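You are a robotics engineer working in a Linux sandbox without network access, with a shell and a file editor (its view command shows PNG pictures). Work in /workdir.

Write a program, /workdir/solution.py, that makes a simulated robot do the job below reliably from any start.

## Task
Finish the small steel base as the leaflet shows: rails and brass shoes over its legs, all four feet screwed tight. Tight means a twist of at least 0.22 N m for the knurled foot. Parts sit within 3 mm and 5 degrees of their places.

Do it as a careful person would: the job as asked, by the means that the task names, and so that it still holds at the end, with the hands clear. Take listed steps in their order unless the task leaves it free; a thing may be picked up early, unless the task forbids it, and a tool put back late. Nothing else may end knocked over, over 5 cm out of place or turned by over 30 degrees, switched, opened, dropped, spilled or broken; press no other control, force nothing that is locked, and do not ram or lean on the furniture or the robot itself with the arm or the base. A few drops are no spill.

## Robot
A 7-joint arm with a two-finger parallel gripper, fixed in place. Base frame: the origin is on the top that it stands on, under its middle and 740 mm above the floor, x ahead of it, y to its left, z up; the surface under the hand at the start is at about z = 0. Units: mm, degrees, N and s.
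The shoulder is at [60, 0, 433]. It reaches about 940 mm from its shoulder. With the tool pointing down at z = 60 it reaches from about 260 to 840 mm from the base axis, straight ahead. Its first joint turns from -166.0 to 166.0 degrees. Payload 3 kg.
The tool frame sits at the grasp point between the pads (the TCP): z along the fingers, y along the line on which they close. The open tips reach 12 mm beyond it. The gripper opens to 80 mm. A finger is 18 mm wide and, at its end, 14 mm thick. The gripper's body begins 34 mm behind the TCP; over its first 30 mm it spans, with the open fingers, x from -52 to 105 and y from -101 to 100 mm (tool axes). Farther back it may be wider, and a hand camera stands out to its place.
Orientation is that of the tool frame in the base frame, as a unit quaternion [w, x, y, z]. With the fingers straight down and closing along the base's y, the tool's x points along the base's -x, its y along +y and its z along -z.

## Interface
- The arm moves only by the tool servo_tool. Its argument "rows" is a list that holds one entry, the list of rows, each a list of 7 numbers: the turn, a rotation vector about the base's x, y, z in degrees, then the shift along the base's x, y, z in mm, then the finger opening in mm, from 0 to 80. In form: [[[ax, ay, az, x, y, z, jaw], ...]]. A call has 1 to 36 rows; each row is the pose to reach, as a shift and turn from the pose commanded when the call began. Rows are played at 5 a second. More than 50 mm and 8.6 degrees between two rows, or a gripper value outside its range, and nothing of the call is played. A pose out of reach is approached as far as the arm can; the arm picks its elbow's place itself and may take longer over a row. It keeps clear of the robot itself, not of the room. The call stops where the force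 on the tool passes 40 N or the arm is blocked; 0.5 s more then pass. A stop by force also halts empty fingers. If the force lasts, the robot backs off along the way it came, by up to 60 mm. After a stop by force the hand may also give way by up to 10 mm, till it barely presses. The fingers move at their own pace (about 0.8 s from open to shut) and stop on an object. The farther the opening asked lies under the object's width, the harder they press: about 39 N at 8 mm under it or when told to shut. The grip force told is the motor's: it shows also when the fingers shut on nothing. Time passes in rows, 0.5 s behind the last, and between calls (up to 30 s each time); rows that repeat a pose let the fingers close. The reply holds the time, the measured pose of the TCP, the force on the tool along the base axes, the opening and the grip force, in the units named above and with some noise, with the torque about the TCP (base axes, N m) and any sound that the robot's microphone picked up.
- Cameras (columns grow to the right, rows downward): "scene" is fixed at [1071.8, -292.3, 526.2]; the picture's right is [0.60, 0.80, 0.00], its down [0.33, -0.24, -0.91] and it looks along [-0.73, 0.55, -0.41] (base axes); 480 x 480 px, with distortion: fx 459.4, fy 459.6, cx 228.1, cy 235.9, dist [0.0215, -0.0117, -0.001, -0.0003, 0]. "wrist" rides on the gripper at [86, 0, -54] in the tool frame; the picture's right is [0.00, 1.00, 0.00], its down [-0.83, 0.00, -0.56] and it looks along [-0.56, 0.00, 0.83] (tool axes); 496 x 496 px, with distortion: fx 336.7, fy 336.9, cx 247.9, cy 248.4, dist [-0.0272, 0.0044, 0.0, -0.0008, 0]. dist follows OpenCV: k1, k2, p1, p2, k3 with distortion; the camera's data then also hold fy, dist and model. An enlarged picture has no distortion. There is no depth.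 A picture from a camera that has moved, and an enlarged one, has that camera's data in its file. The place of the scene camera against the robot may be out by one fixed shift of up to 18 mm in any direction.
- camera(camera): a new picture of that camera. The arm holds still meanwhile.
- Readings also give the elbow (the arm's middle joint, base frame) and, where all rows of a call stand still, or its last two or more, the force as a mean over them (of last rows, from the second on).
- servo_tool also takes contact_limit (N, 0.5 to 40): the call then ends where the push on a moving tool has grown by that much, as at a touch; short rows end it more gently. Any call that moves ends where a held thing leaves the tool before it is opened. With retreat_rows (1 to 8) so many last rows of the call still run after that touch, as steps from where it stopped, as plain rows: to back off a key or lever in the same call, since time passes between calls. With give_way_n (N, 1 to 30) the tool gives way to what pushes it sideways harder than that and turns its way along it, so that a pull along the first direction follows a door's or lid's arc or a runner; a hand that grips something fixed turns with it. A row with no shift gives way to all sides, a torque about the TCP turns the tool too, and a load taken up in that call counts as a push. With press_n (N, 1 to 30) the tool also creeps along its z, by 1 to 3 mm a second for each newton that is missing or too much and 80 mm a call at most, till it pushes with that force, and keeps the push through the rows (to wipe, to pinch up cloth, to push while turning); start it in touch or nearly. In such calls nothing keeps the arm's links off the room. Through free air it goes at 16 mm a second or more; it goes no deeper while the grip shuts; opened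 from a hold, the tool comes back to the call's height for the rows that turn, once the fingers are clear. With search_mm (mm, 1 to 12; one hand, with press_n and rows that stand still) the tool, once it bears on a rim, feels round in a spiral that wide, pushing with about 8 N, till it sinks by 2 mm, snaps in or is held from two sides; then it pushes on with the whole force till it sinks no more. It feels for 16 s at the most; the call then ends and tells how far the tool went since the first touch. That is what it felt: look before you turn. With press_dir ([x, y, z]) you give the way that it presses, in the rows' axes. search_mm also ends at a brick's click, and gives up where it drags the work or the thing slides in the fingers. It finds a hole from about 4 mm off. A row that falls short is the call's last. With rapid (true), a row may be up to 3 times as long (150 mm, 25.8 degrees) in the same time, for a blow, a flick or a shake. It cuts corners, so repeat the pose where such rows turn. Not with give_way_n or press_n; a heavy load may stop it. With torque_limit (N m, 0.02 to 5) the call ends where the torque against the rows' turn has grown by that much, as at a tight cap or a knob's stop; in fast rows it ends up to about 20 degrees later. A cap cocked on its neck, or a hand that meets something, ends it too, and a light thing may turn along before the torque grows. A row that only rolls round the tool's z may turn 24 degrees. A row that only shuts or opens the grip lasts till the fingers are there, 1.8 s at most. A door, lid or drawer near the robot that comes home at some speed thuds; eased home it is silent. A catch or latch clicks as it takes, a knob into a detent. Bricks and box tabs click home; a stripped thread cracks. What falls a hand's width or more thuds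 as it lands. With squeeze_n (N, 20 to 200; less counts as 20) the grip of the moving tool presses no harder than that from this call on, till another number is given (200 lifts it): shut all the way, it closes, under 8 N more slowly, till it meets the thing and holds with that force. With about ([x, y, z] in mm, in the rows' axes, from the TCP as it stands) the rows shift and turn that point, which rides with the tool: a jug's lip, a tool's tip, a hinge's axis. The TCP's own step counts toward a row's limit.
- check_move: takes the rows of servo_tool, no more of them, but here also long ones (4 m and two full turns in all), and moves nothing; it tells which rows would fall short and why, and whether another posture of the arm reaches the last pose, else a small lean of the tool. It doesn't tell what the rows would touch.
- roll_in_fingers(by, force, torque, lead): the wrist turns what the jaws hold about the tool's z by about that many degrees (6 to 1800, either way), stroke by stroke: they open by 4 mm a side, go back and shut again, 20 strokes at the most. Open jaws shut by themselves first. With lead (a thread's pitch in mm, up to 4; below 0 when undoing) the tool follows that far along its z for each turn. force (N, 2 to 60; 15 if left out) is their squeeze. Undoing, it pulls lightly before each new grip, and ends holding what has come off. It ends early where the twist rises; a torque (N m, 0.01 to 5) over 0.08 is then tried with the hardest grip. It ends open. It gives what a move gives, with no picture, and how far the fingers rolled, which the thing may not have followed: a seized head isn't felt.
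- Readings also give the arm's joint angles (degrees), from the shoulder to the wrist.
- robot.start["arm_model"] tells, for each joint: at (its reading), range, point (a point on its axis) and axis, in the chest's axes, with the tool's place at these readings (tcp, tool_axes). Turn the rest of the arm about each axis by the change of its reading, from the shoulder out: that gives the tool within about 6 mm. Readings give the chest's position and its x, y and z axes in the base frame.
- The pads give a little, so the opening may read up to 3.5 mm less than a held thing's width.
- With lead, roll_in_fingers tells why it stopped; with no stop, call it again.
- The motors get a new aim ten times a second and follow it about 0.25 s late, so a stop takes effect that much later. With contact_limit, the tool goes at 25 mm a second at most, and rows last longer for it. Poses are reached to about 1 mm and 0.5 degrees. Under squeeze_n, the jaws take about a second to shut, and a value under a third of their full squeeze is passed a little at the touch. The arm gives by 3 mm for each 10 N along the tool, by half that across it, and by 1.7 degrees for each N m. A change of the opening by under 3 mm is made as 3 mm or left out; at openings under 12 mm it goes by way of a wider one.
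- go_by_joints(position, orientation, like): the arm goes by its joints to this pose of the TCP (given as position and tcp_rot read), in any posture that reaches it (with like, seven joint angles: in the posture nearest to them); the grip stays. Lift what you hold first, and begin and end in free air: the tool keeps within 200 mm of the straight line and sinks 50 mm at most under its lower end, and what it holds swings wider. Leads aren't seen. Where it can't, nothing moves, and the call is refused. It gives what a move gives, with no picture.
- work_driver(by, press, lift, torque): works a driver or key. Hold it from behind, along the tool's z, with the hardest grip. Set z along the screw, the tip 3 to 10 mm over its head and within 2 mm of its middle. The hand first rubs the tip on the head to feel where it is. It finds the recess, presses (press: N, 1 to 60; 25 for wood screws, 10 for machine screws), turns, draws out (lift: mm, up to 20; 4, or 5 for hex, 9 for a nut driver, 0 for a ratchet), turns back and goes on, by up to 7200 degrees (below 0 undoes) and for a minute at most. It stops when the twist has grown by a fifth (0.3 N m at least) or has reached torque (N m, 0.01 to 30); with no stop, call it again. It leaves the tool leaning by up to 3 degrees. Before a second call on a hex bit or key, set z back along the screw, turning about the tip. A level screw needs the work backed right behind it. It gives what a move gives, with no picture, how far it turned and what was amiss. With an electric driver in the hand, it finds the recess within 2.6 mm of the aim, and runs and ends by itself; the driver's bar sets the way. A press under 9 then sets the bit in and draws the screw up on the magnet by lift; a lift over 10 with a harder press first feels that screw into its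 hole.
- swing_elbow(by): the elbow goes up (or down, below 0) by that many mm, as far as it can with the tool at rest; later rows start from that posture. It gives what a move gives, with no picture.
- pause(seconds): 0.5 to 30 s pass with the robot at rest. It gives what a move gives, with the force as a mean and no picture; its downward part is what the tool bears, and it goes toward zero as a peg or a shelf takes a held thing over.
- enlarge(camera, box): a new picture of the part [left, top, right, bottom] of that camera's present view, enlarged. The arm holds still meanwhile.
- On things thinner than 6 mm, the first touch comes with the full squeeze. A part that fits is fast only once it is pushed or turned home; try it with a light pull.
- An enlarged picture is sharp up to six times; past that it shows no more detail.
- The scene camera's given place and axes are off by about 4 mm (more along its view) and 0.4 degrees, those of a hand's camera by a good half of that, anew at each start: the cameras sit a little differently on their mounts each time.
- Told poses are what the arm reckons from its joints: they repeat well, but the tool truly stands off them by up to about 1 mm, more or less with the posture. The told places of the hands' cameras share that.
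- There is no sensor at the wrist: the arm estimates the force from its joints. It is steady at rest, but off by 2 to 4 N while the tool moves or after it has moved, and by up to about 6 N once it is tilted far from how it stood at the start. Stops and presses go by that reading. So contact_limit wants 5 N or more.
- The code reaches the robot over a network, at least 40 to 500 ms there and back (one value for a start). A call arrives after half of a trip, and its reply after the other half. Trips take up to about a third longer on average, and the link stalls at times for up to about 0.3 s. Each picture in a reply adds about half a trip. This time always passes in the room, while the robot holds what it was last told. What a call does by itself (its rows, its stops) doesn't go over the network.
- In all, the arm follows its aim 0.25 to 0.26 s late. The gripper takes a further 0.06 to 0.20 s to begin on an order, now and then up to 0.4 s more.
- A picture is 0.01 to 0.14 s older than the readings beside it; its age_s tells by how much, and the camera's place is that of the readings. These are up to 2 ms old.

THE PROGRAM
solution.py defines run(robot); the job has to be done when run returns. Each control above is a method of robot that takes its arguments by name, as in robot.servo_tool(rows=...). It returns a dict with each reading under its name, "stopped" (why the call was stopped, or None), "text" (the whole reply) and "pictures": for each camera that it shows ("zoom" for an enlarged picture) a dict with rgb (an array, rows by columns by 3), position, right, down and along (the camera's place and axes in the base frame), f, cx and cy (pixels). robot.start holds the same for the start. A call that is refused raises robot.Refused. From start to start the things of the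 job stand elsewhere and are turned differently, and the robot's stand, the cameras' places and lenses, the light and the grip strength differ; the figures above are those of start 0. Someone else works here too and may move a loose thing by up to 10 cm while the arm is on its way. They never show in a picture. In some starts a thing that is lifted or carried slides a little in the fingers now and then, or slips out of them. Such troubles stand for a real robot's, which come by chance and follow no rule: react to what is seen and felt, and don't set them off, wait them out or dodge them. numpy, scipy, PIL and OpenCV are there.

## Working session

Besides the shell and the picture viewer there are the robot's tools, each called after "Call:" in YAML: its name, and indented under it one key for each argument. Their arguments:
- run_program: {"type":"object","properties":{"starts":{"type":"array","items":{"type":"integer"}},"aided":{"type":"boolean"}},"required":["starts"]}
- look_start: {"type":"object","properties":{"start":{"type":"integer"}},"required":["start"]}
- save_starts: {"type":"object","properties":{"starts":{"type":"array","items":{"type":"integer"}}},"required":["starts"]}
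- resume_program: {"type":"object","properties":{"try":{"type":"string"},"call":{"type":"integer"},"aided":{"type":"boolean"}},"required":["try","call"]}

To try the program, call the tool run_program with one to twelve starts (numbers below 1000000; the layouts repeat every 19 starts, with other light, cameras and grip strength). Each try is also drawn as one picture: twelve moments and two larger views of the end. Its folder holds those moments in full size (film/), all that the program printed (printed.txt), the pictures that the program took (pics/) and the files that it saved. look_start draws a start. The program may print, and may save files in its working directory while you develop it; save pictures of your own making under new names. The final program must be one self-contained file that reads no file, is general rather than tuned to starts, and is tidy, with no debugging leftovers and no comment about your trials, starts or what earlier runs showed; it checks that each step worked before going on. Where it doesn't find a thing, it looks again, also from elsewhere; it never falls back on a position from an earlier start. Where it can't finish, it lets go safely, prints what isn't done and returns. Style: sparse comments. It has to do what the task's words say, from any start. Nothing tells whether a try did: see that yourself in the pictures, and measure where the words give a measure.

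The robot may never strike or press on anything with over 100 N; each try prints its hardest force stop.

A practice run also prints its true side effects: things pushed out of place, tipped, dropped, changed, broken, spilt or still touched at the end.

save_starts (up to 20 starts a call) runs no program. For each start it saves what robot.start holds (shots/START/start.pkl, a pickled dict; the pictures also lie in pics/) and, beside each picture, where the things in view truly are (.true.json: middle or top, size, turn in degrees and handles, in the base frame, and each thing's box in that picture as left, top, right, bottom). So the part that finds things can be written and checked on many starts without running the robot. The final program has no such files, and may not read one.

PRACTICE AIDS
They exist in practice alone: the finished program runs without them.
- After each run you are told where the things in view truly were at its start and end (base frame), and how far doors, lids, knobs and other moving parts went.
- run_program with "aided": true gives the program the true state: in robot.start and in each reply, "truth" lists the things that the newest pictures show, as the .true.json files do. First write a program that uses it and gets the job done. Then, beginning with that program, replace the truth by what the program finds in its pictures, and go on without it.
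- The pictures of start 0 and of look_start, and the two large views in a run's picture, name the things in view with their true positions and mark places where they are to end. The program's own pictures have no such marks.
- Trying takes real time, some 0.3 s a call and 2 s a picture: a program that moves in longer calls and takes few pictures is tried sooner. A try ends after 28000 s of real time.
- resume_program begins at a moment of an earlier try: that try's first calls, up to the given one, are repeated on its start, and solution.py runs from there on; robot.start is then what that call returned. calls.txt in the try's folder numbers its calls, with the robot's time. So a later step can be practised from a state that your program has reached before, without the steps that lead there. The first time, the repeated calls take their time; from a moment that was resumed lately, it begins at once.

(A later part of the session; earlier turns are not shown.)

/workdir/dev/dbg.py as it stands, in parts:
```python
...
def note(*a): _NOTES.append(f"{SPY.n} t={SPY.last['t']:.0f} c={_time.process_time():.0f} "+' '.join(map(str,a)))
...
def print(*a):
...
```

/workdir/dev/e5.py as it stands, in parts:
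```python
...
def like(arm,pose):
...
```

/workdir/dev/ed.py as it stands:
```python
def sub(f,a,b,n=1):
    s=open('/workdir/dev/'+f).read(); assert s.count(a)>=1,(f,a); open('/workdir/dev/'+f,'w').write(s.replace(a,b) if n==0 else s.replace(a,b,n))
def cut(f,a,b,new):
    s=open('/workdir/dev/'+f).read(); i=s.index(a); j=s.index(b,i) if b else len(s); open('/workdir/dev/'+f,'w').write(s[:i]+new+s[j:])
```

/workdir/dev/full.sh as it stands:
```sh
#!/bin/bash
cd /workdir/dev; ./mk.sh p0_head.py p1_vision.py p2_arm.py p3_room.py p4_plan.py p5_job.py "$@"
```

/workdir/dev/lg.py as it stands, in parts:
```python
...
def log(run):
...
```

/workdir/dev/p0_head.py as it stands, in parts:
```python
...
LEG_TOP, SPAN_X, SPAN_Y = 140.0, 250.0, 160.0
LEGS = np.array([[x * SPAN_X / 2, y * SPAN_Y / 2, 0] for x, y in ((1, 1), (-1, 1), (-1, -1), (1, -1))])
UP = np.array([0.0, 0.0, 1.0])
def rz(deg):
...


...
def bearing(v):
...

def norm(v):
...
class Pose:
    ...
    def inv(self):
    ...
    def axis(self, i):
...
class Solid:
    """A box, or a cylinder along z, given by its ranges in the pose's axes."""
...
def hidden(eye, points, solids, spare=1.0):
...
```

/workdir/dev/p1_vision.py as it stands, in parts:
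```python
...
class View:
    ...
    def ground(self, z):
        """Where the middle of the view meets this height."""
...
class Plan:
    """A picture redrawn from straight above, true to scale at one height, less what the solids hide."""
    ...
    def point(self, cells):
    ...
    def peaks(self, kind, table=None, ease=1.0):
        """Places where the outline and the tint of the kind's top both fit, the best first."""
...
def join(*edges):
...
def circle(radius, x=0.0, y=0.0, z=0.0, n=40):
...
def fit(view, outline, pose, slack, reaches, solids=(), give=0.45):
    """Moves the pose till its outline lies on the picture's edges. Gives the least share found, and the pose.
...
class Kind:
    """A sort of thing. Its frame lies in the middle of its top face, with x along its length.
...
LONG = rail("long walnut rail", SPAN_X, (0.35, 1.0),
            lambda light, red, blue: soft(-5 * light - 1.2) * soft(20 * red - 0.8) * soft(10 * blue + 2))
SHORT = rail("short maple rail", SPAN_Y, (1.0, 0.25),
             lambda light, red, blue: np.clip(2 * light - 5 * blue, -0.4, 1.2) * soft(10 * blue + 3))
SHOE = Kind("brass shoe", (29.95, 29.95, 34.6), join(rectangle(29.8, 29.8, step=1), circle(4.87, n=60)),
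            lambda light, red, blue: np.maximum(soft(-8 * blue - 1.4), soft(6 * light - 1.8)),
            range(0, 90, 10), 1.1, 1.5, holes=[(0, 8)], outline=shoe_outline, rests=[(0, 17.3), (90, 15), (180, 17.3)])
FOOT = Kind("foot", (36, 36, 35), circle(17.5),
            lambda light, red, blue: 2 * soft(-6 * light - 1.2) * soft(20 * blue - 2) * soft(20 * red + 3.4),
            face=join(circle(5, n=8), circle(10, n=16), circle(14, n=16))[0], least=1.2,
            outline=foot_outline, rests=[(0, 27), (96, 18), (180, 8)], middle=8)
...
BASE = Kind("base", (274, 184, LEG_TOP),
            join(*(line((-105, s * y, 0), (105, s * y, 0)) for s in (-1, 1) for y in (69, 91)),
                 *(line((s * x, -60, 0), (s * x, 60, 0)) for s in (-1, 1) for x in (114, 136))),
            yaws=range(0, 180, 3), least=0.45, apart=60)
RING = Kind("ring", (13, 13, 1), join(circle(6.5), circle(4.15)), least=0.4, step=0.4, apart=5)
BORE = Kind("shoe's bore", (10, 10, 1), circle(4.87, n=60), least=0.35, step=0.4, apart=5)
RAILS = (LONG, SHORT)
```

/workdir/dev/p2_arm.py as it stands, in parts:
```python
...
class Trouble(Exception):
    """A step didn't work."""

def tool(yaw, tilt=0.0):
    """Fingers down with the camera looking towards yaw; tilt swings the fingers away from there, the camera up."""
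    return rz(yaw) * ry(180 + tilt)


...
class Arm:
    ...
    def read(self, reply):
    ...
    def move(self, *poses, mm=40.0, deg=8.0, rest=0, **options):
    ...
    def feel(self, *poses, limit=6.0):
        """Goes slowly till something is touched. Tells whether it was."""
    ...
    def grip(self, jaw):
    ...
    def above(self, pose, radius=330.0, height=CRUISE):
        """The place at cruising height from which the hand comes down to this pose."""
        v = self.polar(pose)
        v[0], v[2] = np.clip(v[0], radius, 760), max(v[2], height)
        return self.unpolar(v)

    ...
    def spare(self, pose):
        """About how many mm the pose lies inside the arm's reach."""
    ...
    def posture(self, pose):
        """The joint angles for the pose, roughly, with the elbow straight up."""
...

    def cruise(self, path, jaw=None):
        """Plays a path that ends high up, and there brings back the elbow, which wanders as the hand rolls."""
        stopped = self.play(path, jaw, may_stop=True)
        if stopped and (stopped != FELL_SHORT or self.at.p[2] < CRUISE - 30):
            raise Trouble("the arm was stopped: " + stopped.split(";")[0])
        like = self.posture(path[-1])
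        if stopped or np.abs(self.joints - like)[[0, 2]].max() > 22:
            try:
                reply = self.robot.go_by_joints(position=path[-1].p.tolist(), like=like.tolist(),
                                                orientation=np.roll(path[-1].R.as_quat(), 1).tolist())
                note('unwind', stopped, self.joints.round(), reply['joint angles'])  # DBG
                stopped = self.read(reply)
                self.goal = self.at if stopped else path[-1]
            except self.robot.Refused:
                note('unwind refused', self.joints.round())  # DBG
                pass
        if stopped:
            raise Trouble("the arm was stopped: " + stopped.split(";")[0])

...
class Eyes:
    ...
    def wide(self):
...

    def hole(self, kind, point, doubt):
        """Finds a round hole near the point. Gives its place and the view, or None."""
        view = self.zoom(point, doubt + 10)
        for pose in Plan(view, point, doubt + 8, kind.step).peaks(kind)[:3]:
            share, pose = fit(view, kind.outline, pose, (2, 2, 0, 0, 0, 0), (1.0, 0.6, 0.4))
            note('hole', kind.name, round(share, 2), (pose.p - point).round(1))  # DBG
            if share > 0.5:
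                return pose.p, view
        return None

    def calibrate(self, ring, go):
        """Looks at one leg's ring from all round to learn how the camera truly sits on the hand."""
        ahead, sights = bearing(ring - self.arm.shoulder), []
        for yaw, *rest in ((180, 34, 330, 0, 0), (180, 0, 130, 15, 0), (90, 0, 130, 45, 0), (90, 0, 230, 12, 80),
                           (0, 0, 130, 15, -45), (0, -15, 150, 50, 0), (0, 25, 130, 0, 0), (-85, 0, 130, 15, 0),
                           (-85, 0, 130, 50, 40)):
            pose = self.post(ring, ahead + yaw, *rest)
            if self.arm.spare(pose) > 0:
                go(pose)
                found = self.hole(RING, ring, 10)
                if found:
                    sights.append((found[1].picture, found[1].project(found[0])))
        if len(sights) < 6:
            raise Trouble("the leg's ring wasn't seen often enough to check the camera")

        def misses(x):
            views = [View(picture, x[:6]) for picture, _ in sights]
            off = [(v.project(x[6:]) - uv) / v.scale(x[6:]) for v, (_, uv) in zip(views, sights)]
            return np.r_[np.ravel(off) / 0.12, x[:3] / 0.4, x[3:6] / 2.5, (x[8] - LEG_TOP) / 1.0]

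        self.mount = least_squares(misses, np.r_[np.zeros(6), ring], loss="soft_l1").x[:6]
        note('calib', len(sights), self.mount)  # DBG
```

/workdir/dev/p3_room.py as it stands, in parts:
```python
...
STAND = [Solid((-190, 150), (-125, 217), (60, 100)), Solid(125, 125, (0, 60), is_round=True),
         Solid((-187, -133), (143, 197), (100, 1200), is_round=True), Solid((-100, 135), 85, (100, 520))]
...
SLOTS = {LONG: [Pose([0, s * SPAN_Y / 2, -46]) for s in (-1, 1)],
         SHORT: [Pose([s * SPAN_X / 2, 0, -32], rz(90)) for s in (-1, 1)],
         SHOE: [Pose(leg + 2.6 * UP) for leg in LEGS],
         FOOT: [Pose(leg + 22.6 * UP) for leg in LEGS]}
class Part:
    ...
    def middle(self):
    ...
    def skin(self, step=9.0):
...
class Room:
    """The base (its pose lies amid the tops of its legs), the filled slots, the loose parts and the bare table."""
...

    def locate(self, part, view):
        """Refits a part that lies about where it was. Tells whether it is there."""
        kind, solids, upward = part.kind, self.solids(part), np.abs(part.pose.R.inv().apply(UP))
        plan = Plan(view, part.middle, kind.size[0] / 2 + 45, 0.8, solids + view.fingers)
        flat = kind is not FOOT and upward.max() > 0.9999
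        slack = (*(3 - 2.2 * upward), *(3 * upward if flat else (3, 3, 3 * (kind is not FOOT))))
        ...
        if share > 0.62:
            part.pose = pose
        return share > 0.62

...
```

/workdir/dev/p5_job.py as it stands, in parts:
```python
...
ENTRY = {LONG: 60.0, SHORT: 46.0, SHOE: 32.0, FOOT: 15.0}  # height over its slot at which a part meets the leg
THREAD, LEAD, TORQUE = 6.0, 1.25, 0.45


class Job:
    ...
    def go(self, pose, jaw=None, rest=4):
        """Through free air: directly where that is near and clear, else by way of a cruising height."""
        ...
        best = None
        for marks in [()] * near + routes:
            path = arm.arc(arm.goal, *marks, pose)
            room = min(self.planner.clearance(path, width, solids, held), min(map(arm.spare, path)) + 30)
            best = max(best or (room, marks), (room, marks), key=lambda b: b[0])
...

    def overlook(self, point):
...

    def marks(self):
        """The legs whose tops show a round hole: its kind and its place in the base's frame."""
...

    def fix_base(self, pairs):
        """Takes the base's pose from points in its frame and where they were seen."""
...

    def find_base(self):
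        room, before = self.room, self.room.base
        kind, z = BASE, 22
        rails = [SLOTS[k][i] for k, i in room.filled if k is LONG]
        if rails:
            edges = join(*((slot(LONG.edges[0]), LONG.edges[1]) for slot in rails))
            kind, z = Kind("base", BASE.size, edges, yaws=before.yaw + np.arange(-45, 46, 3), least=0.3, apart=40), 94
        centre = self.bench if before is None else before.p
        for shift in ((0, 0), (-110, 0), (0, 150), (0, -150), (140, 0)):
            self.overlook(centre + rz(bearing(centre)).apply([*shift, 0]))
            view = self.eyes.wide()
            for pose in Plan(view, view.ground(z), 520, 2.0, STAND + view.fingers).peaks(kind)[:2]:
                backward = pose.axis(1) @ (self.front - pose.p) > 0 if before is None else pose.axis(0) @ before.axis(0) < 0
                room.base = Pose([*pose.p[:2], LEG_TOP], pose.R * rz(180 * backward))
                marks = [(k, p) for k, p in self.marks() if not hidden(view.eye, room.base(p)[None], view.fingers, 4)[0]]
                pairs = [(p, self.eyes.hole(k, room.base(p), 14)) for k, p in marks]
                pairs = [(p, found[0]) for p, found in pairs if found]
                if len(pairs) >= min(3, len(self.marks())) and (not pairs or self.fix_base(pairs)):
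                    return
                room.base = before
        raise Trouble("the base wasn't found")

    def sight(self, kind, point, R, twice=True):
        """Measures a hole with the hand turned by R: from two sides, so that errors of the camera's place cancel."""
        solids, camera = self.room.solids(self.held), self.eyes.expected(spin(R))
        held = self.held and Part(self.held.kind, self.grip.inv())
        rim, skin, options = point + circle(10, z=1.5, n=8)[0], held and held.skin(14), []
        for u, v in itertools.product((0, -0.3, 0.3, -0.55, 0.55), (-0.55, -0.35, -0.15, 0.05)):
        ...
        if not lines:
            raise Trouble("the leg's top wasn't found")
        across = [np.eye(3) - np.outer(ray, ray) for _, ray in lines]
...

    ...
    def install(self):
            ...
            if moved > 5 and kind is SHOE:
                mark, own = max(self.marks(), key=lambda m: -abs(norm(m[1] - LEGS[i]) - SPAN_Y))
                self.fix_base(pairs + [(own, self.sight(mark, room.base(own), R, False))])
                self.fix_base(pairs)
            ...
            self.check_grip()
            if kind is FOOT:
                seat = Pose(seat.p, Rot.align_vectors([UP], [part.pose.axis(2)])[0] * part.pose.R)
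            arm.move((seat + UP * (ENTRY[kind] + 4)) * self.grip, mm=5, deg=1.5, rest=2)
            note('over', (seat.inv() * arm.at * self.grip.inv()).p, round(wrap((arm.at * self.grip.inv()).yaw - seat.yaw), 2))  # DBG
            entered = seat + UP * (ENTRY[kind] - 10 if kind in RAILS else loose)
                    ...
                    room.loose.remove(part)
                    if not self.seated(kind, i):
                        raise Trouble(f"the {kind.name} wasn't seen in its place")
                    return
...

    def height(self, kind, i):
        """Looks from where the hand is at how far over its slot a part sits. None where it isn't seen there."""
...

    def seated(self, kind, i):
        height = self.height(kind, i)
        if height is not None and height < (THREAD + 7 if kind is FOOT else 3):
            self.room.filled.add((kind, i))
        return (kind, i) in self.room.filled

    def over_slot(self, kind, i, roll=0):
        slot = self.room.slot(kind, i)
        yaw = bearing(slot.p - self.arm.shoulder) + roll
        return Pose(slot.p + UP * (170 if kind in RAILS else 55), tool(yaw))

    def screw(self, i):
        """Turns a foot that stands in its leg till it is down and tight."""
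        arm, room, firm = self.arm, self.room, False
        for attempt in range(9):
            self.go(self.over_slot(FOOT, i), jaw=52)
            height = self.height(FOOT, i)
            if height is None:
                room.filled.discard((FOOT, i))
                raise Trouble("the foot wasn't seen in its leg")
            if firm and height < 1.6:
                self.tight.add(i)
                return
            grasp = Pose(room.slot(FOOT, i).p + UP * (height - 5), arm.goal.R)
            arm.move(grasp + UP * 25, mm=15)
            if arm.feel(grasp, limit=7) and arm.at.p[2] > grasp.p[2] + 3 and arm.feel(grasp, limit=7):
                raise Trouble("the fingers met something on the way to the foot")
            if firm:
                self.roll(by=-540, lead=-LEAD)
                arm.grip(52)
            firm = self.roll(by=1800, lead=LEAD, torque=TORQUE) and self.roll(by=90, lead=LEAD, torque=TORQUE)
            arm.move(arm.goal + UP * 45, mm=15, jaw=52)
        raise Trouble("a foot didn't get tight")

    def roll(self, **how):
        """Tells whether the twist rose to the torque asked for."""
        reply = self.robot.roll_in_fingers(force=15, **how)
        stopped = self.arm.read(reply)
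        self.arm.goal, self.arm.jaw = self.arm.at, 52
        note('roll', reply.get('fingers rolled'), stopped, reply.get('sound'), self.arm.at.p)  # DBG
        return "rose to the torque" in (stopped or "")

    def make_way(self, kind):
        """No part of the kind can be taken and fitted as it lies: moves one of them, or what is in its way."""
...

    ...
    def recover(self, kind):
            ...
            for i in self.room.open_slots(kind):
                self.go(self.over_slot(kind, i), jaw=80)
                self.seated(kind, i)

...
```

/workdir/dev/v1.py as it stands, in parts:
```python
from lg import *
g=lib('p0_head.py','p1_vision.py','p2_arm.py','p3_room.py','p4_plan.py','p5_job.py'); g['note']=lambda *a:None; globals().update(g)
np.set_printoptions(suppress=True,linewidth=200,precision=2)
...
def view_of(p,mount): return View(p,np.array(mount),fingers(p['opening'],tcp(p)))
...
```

```bash
cd /workdir/dev; cat > /tmp/e.py <<'E'
import sys; sys.path.insert(0,'/workdir/dev')
from ed import *
sub('p1_vision.py','RAILS = (LONG, SHORT)','''HEAD = Kind("foot's head", (36, 36, 14), circle(17), least=0.25, step=0.8, apart=6,
            outline=functools.partial(turned_edges, [(16.5, 0), (18, -2), (18, -14)], n=80))
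RAILS = (LONG, SHORT)''')
cut('p2_arm.py','    def hole(self','    def calibrate','''    def spot(self, kind, point, doubt):
        """Finds a round thing near the point. Gives its place and the view, or None."""
        reach = doubt + kind.size[0] / 2 + 2
        view = self.zoom(point, reach + 2)
        slack = (4, 4, 5, 0, 0, 0) if kind is HEAD else (2, 2, 0, 0, 0, 0)
        for pose in Plan(view, point, reach, kind.step).peaks(kind)[:3]:
            share, pose = fit(view, kind.outline, pose, slack, (2.5, 1.5) * (kind is HEAD) + (1.0, 0.6, 0.4))
            note('spot', kind.name, round(share, 2), (pose.p - point).round(1))  # DBG
            if share > 0.5:
                return pose.p, view
        return None

''')
for f in ('p2_arm.py','p5_job.py'): sub(f,'.hole(','.spot(',0)
sub('p2_arm.py',"v[0], v[2] = np.clip(v[0], radius, 760), max(v[2], height)","v[0], v[2], v[3] = np.clip(v[0], radius, 760), max(v[2], height), np.clip(v[3], -103, 193)")
sub('p2_arm.py',"    def cruise(self",'''    def astray(self):
        """How far the elbow has wandered from straight up, in degrees of the joints that swing it."""
        return np.abs(self.joints - self.posture(self.at))[[0, 2]].max()

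    def cruise(self''')
sub('p2_arm.py',"if stopped or np.abs(self.joints - like)[[0, 2]].max() > 22:","if stopped or self.astray() > 22:")
sub('p2_arm.py',"        like = self.posture(path[-1])\n","")
sub('p2_arm.py',"like=like.tolist()","like=self.posture(path[-1]).tolist()")
sub('p5_job.py',"        for marks in [()] * near + routes:","        for marks in [()] * int(near and arm.astray() < 35) + routes:")
sub('p5_job.py',"min(map(arm.spare, path)) + 30)","\n                       min(map(arm.spare, path)) - min(arm.spare(arm.goal), 0) + 30)")
sub('p5_job.py',"held), \n","held),\n")
cut('p5_job.py','    def find_base','    def sight','''    def find_base(self):
        room, before = self.room, self.room.base
        kind, z = BASE, 22
        rails = [SLOTS[k][i] for k, i in room.filled if k is LONG]
        if rails:
            edges = join(*((slot(LONG.edges[0]), LONG.edges[1]) for slot in rails))
            kind, z = Kind("base", BASE.size, edges, yaws=before.yaw + np.arange(-45, 46, 3), least=0.3, apart=40), 94
        centre = self.bench if before is None else before.p
        for shift in ((0, 0), (-110, 0), (0, 150), (0, -150), (140, 0)):
            self.overlook(centre + rz(bearing(centre)).apply([*shift, 0]))
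            view = self.eyes.wide()
            for pose in Plan(view, view.ground(z), 520, 2.0, STAND + view.fingers).peaks(kind)[:2]:
                backward = pose.axis(1) @ (self.front - pose.p) > 0 if before is None else pose.axis(0) @ before.axis(0) < 0
                room.base = Pose([*pose.p[:2], LEG_TOP], pose.R * rz(180 * backward))
                if room.fit_rails(self.eyes.zoom(room.base(LEGS - 40 * UP), 40)) if rails else self.fit_rings(view):
                    return
                room.base = before
        raise Trouble("the base wasn't found")

    def fit_rings(self, view):
        legs = [leg for leg in LEGS if not hidden(view.eye, self.room.base(leg)[None], view.fingers, 4)[0]]
        pairs = [(leg, self.eyes.spot(RING, self.room.base(leg), 14)) for leg in legs]
        pairs = [(leg, found[0]) for leg, found in pairs if found]
        return len(pairs) >= 3 and self.fix_base(pairs)

''')
cut('p5_job.py','    def marks(self)','    def fix_base','')
sub('p5_job.py','''                mark, own = max(self.marks(), key=lambda m: -abs(norm(m[1] - LEGS[i]) - SPAN_Y))
''','''                mark, own = (BORE, SLOTS[SHOE][3 - i].p) if (SHOE, 3 - i) in room.filled else (RING, LEGS[3 - i])
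''')
sub('p3_room.py','    def locate(self','''    def fit_rails(self, view):
        """Refits the base by the rails that are on it. Tells whether they were seen."""
        def outline(eye):
            edges = []
            for kind, slot in ((kind, SLOTS[kind][i]) for kind, i in self.filled if kind in RAILS):
                points, tangents = kind.outline(slot.inv()(eye))
                keep = ~hidden(eye, slot(points), [s for s in solids if s.middle[2] + s.extent[2] > slot.p[2] + 1])
                edges.append((slot(points[keep]), slot.R.apply(tangents[keep])))
            return join(*edges)

        solids = [s for kind, i in self.filled for s in Part(kind, SLOTS[kind][i]).solids()]
        solids += [Solid(14, 14, (-60, 0), Pose(leg)) for leg in LEGS]
        share, pose = fit(view, outline, self.base, (4, 4, 0, 0, 0, 2), (6, 3, 1.5), give=1.0)
        note('fit_rails', round(share, 2), pose.p, round(pose.yaw, 1))  # DBG
        if share > 0.5:
            self.base = pose
        return share > 0.5

    def locate(self''')
sub('p5_job.py','''        """Measures a hole with''','''        """Measures a round thing with''')
sub('p5_job.py',"point + circle(10, z=1.5, n=8)[0]","point + circle(kind.size[0] / 2 + 4, z=1.5, n=8)[0]")
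sub('p5_job.py','''raise Trouble("the leg's top wasn't found")''','''raise Missing(f"the {kind.name} wasn't seen")''')
sub('p2_arm.py','def tool(yaw','''class Missing(Trouble):
    """A thing isn't where it was looked for."""


def tool(yaw''')
cut('p5_job.py','    def height(self','    def make_way','''    def seated(self, kind, i):
        """Looks whether a part sits in this slot, and notes it."""
        room, slot = self.room, self.room.slot(kind, i)
        if kind is FOOT:
            there = self.foot_height(i) is not None
        else:
            view = self.eyes.zoom(Part(kind, slot).skin(30), 14)
            solids = [s for s in room.solids() if s.middle[2] + s.extent[2] > slot.p[2] + 1]
            solids += [Solid(15, 15, (-60, 0), room.base * Pose(leg)) for leg in LEGS if kind in RAILS]
            share, pose = fit(view, kind.outline, slot, (1, 1, 3, 0.3, 0.3, 1.5), (2.5, 1.2, 0.6), solids, 0.6)
            note('height', kind.name, i, round(share, 2), pose.p - slot.p)  # DBG
            there = share > 0.55 and norm((pose.p - slot.p)[:2]) < 3 and pose.p[2] - slot.p[2] < 3
        if there:
            room.filled.add((kind, i))
        return there

    def hand_over(self, kind, i, roll):
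        return tool(bearing(self.room.slot(kind, i).p - self.arm.shoulder) + roll)

    def foot_height(self, i):
        """Measures how far over its slot a foot stands, and the base by it. None where there is no foot."""
        slot = self.room.slot(FOOT, i)
        try:
            top = self.sight(HEAD, slot.p + UP * THREAD / 2, self.hand_over(FOOT, i, WOUND))
        except Missing:
            return None
        height = top[2] - slot.p[2]
        note('foot', i, top - slot.p)  # DBG
        self.fix_base([(SLOTS[FOOT][i].p + UP * height, top)])
        return height

    def screw(self, i):
        """Turns a foot that stands in its leg till it is down and tight."""
        arm, room, firm = self.arm, self.room, False
        for _ in range(9):
            height = self.foot_height(i)
            if height is None:
                room.filled.discard((FOOT, i))
                raise Trouble("the foot wasn't seen in its leg")
            if firm and height < 2.5:
                self.tight.add(i)
                return
            grasp = Pose(room.slot(FOOT, i).p + UP * (height - 3.5), self.hand_over(FOOT, i, WOUND - 150 * firm))
            self.go(grasp + UP * 30, jaw=52)
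            if arm.feel(grasp, limit=7) and arm.at.p[2] > grasp.p[2] + 3 and arm.feel(grasp, limit=7):
                raise Trouble("the fingers met something on the way to the foot")
            if firm:
                self.roll(by=-540, lead=-LEAD)
            firm = not firm and self.roll(by=1800, lead=LEAD, torque=TORQUE) and self.roll(by=60, lead=LEAD, torque=TORQUE)
            arm.grip(52)
            room.base = room.base + (arm.at.p - grasp.p) * [1, 1, 0]
            arm.move(arm.goal + UP * 45, mm=15)
        raise Trouble("a foot didn't get tight")

    def roll(self, **how):
        """Tells whether the twist rose to the torque asked for."""
        reply = self.robot.roll_in_fingers(force=15, **how)
        stopped = self.arm.read(reply)
        self.arm.goal = self.arm.at
        note('roll', reply.get('fingers rolled'), stopped, reply.get('sound'), self.arm.at.p, self.arm.joints)  # DBG
        return "rose to the torque" in (stopped or "")

''')
sub('p5_job.py','''                    if not self.seated(kind, i):
''','''                    if kind is FOOT:
                        room.filled.add((kind, i))
                    elif not self.seated(kind, i):
''')
sub('p5_job.py','''                self.go(self.over_slot(kind, i), jaw=80)
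''','''                self.go(Pose(self.room.slot(kind, i).p + UP * (170 if kind in RAILS else 70), self.hand_over(kind, i, 0)), jaw=80)
''')
sub('p5_job.py',"THREAD, LEAD, TORQUE = 6.0, 1.25, 0.45\n","THREAD, LEAD, TORQUE = 6.0, 1.25, 0.45\nWOUND = 120.0  # the hand's roll that leaves the wrist a full stroke for screwing in\n")
E
python3 /tmp/e.py; cat > v8.py <<'E'
from v1 import *
g['note']=lambda *a:print(*a)
import re
for run,ns in (('016_start2',(543,549,559,567,573)),):
    L=log(run); print([(n,L[n]['tag']) for n in L if n>525])
    M=[float(x) for x in re.findall(r'-?\d+\.\d*',[l for l in open(f'/workdir/runs/{run}/notes.txt') if 'calib' in l][0].split('[')[1])]
    room=Room(None); room.filled={(LONG,0),(LONG,1),(SHORT,0),(SHORT,1),(FOOT,2)}|{(SHOE,i) for i in range(4)}
    for n in L:
        if n>540 and L[n]['tag']=='wide':
            view=view_of(L[n],M); T=[t for t in L[n]['truth'] if 'base' in t['name']]; print(n,[(t['centre'],t['yaw']) for t in T])
            edges = join(*((slot(LONG.edges[0]), LONG.edges[1]) for slot in SLOTS[LONG]))
            kind=Kind("base", BASE.size, edges, yaws=np.arange(-45, 46, 3), least=0.3, apart=40)
            for pose in Plan(view, view.ground(94), 520, 2.0, STAND + view.fingers).peaks(kind)[:2]:
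                room.base=Pose([*pose.p[:2],140],pose.R); print(pose.p,pose.yaw); room.fit_rails(view)
    class E(Eyes):
        def __init__(s): pass
        def zoom(s,*a): return view
    for n in (526,528,536):
        view=view_of(L[n],M); T=[t for t in L[n]['truth'] if 'foot' in t['name'] and t['centre'][2]>100]; print(n,[t['centre'] for t in T])
        E().spot(HEAD,np.array([173.6,298.7,165.6]),12)
E
python3 v8.py
```

```text
[(526, 'zoom'), (528, 'zoom'), (536, 'zoom'), (543, 'wide'), (544, 'zoom'), (545, 'zoom'), (546, 'zoom'), (547, 'zoom'), (549, 'wide'), (550, 'zoom'), (551, 'zoom'), (552, 'zoom'), (553, 'zoom'), (554, 'zoom'), (555, 'zoom'), (556, 'zoom'), (557, 'zoom'), (559, 'wide'), (560, 'zoom'), (561, 'zoom'), (562, 'zoom'), (563, 'zoom'), (567, 'wide'), (568, 'zoom'), (569, 'zoom'), (570, 'zoom'), (571, 'zoom'), (573, 'wide'), (574, 'zoom'), (575, 'zoom'), (576, 'zoom'), (577, 'zoom'), (578, 'zoom'), (579, 'zoom'), (580, 'zoom'), (581, 'zoom')]
543 []
[291.56 376.39  94.  ] 0.0
fit_rails 0.69 [291.41 377.11 140.  ] -0.4
549 []
[295.24 376.37  94.  ] 0.0
fit_rails 0.77 [291.51 376.88 140.  ] -0.5
559 []
[294.44 376.52  94.  ] 0.0
fit_rails 0.83 [291.12 377.14 140.  ] -0.4
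567 []
[287.42 378.32  94.  ] 0.0
fit_rails 0.76 [291.21 377.11 140.  ] -0.4
573 []
[287.53 377.77  94.  ] 0.0
fit_rails 0.8 [291.01 377.44 140.  ] -0.4
[ 81.53 643.77  94.  ] -3.0000000000000004
fit_rails 0.3 [ 81.34 645.88 140.  ] -2.7
526 [[175.0, 298.0, 151.0]]
spot foot's head 0.91 [-0.1 -0.1  3.1]
528 [[175.0, 298.0, 151.0]]
spot foot's head 0.94 [-0.  -0.2  3.1]
536 [[168.0, 296.0, 147.0]]
spot foot's head 0.91 [-7.5 -2.9 -0.1]
```

```bash
cd /workdir/dev; ./full.sh; cat > sm.sh <<'E'
#!/bin/bash
# sm.sh RUN [pattern]
for d in $(ls -d /workdir/runs/$1_start* | sort -t t -k3 -n); do echo "== $(basename $d) $(tail -1 $d/notes.txt) picks=$(grep -c PICK $d/notes.txt)"; grep -E "${2:-PRINT|STOPPED|SOUND|DRAG|refused}" $d/notes.txt | cut -c1-${3:-150} | sed 's/ c=[0-9]*//'; done
E
chmod +x sm.sh
```

```text
(no output)
```

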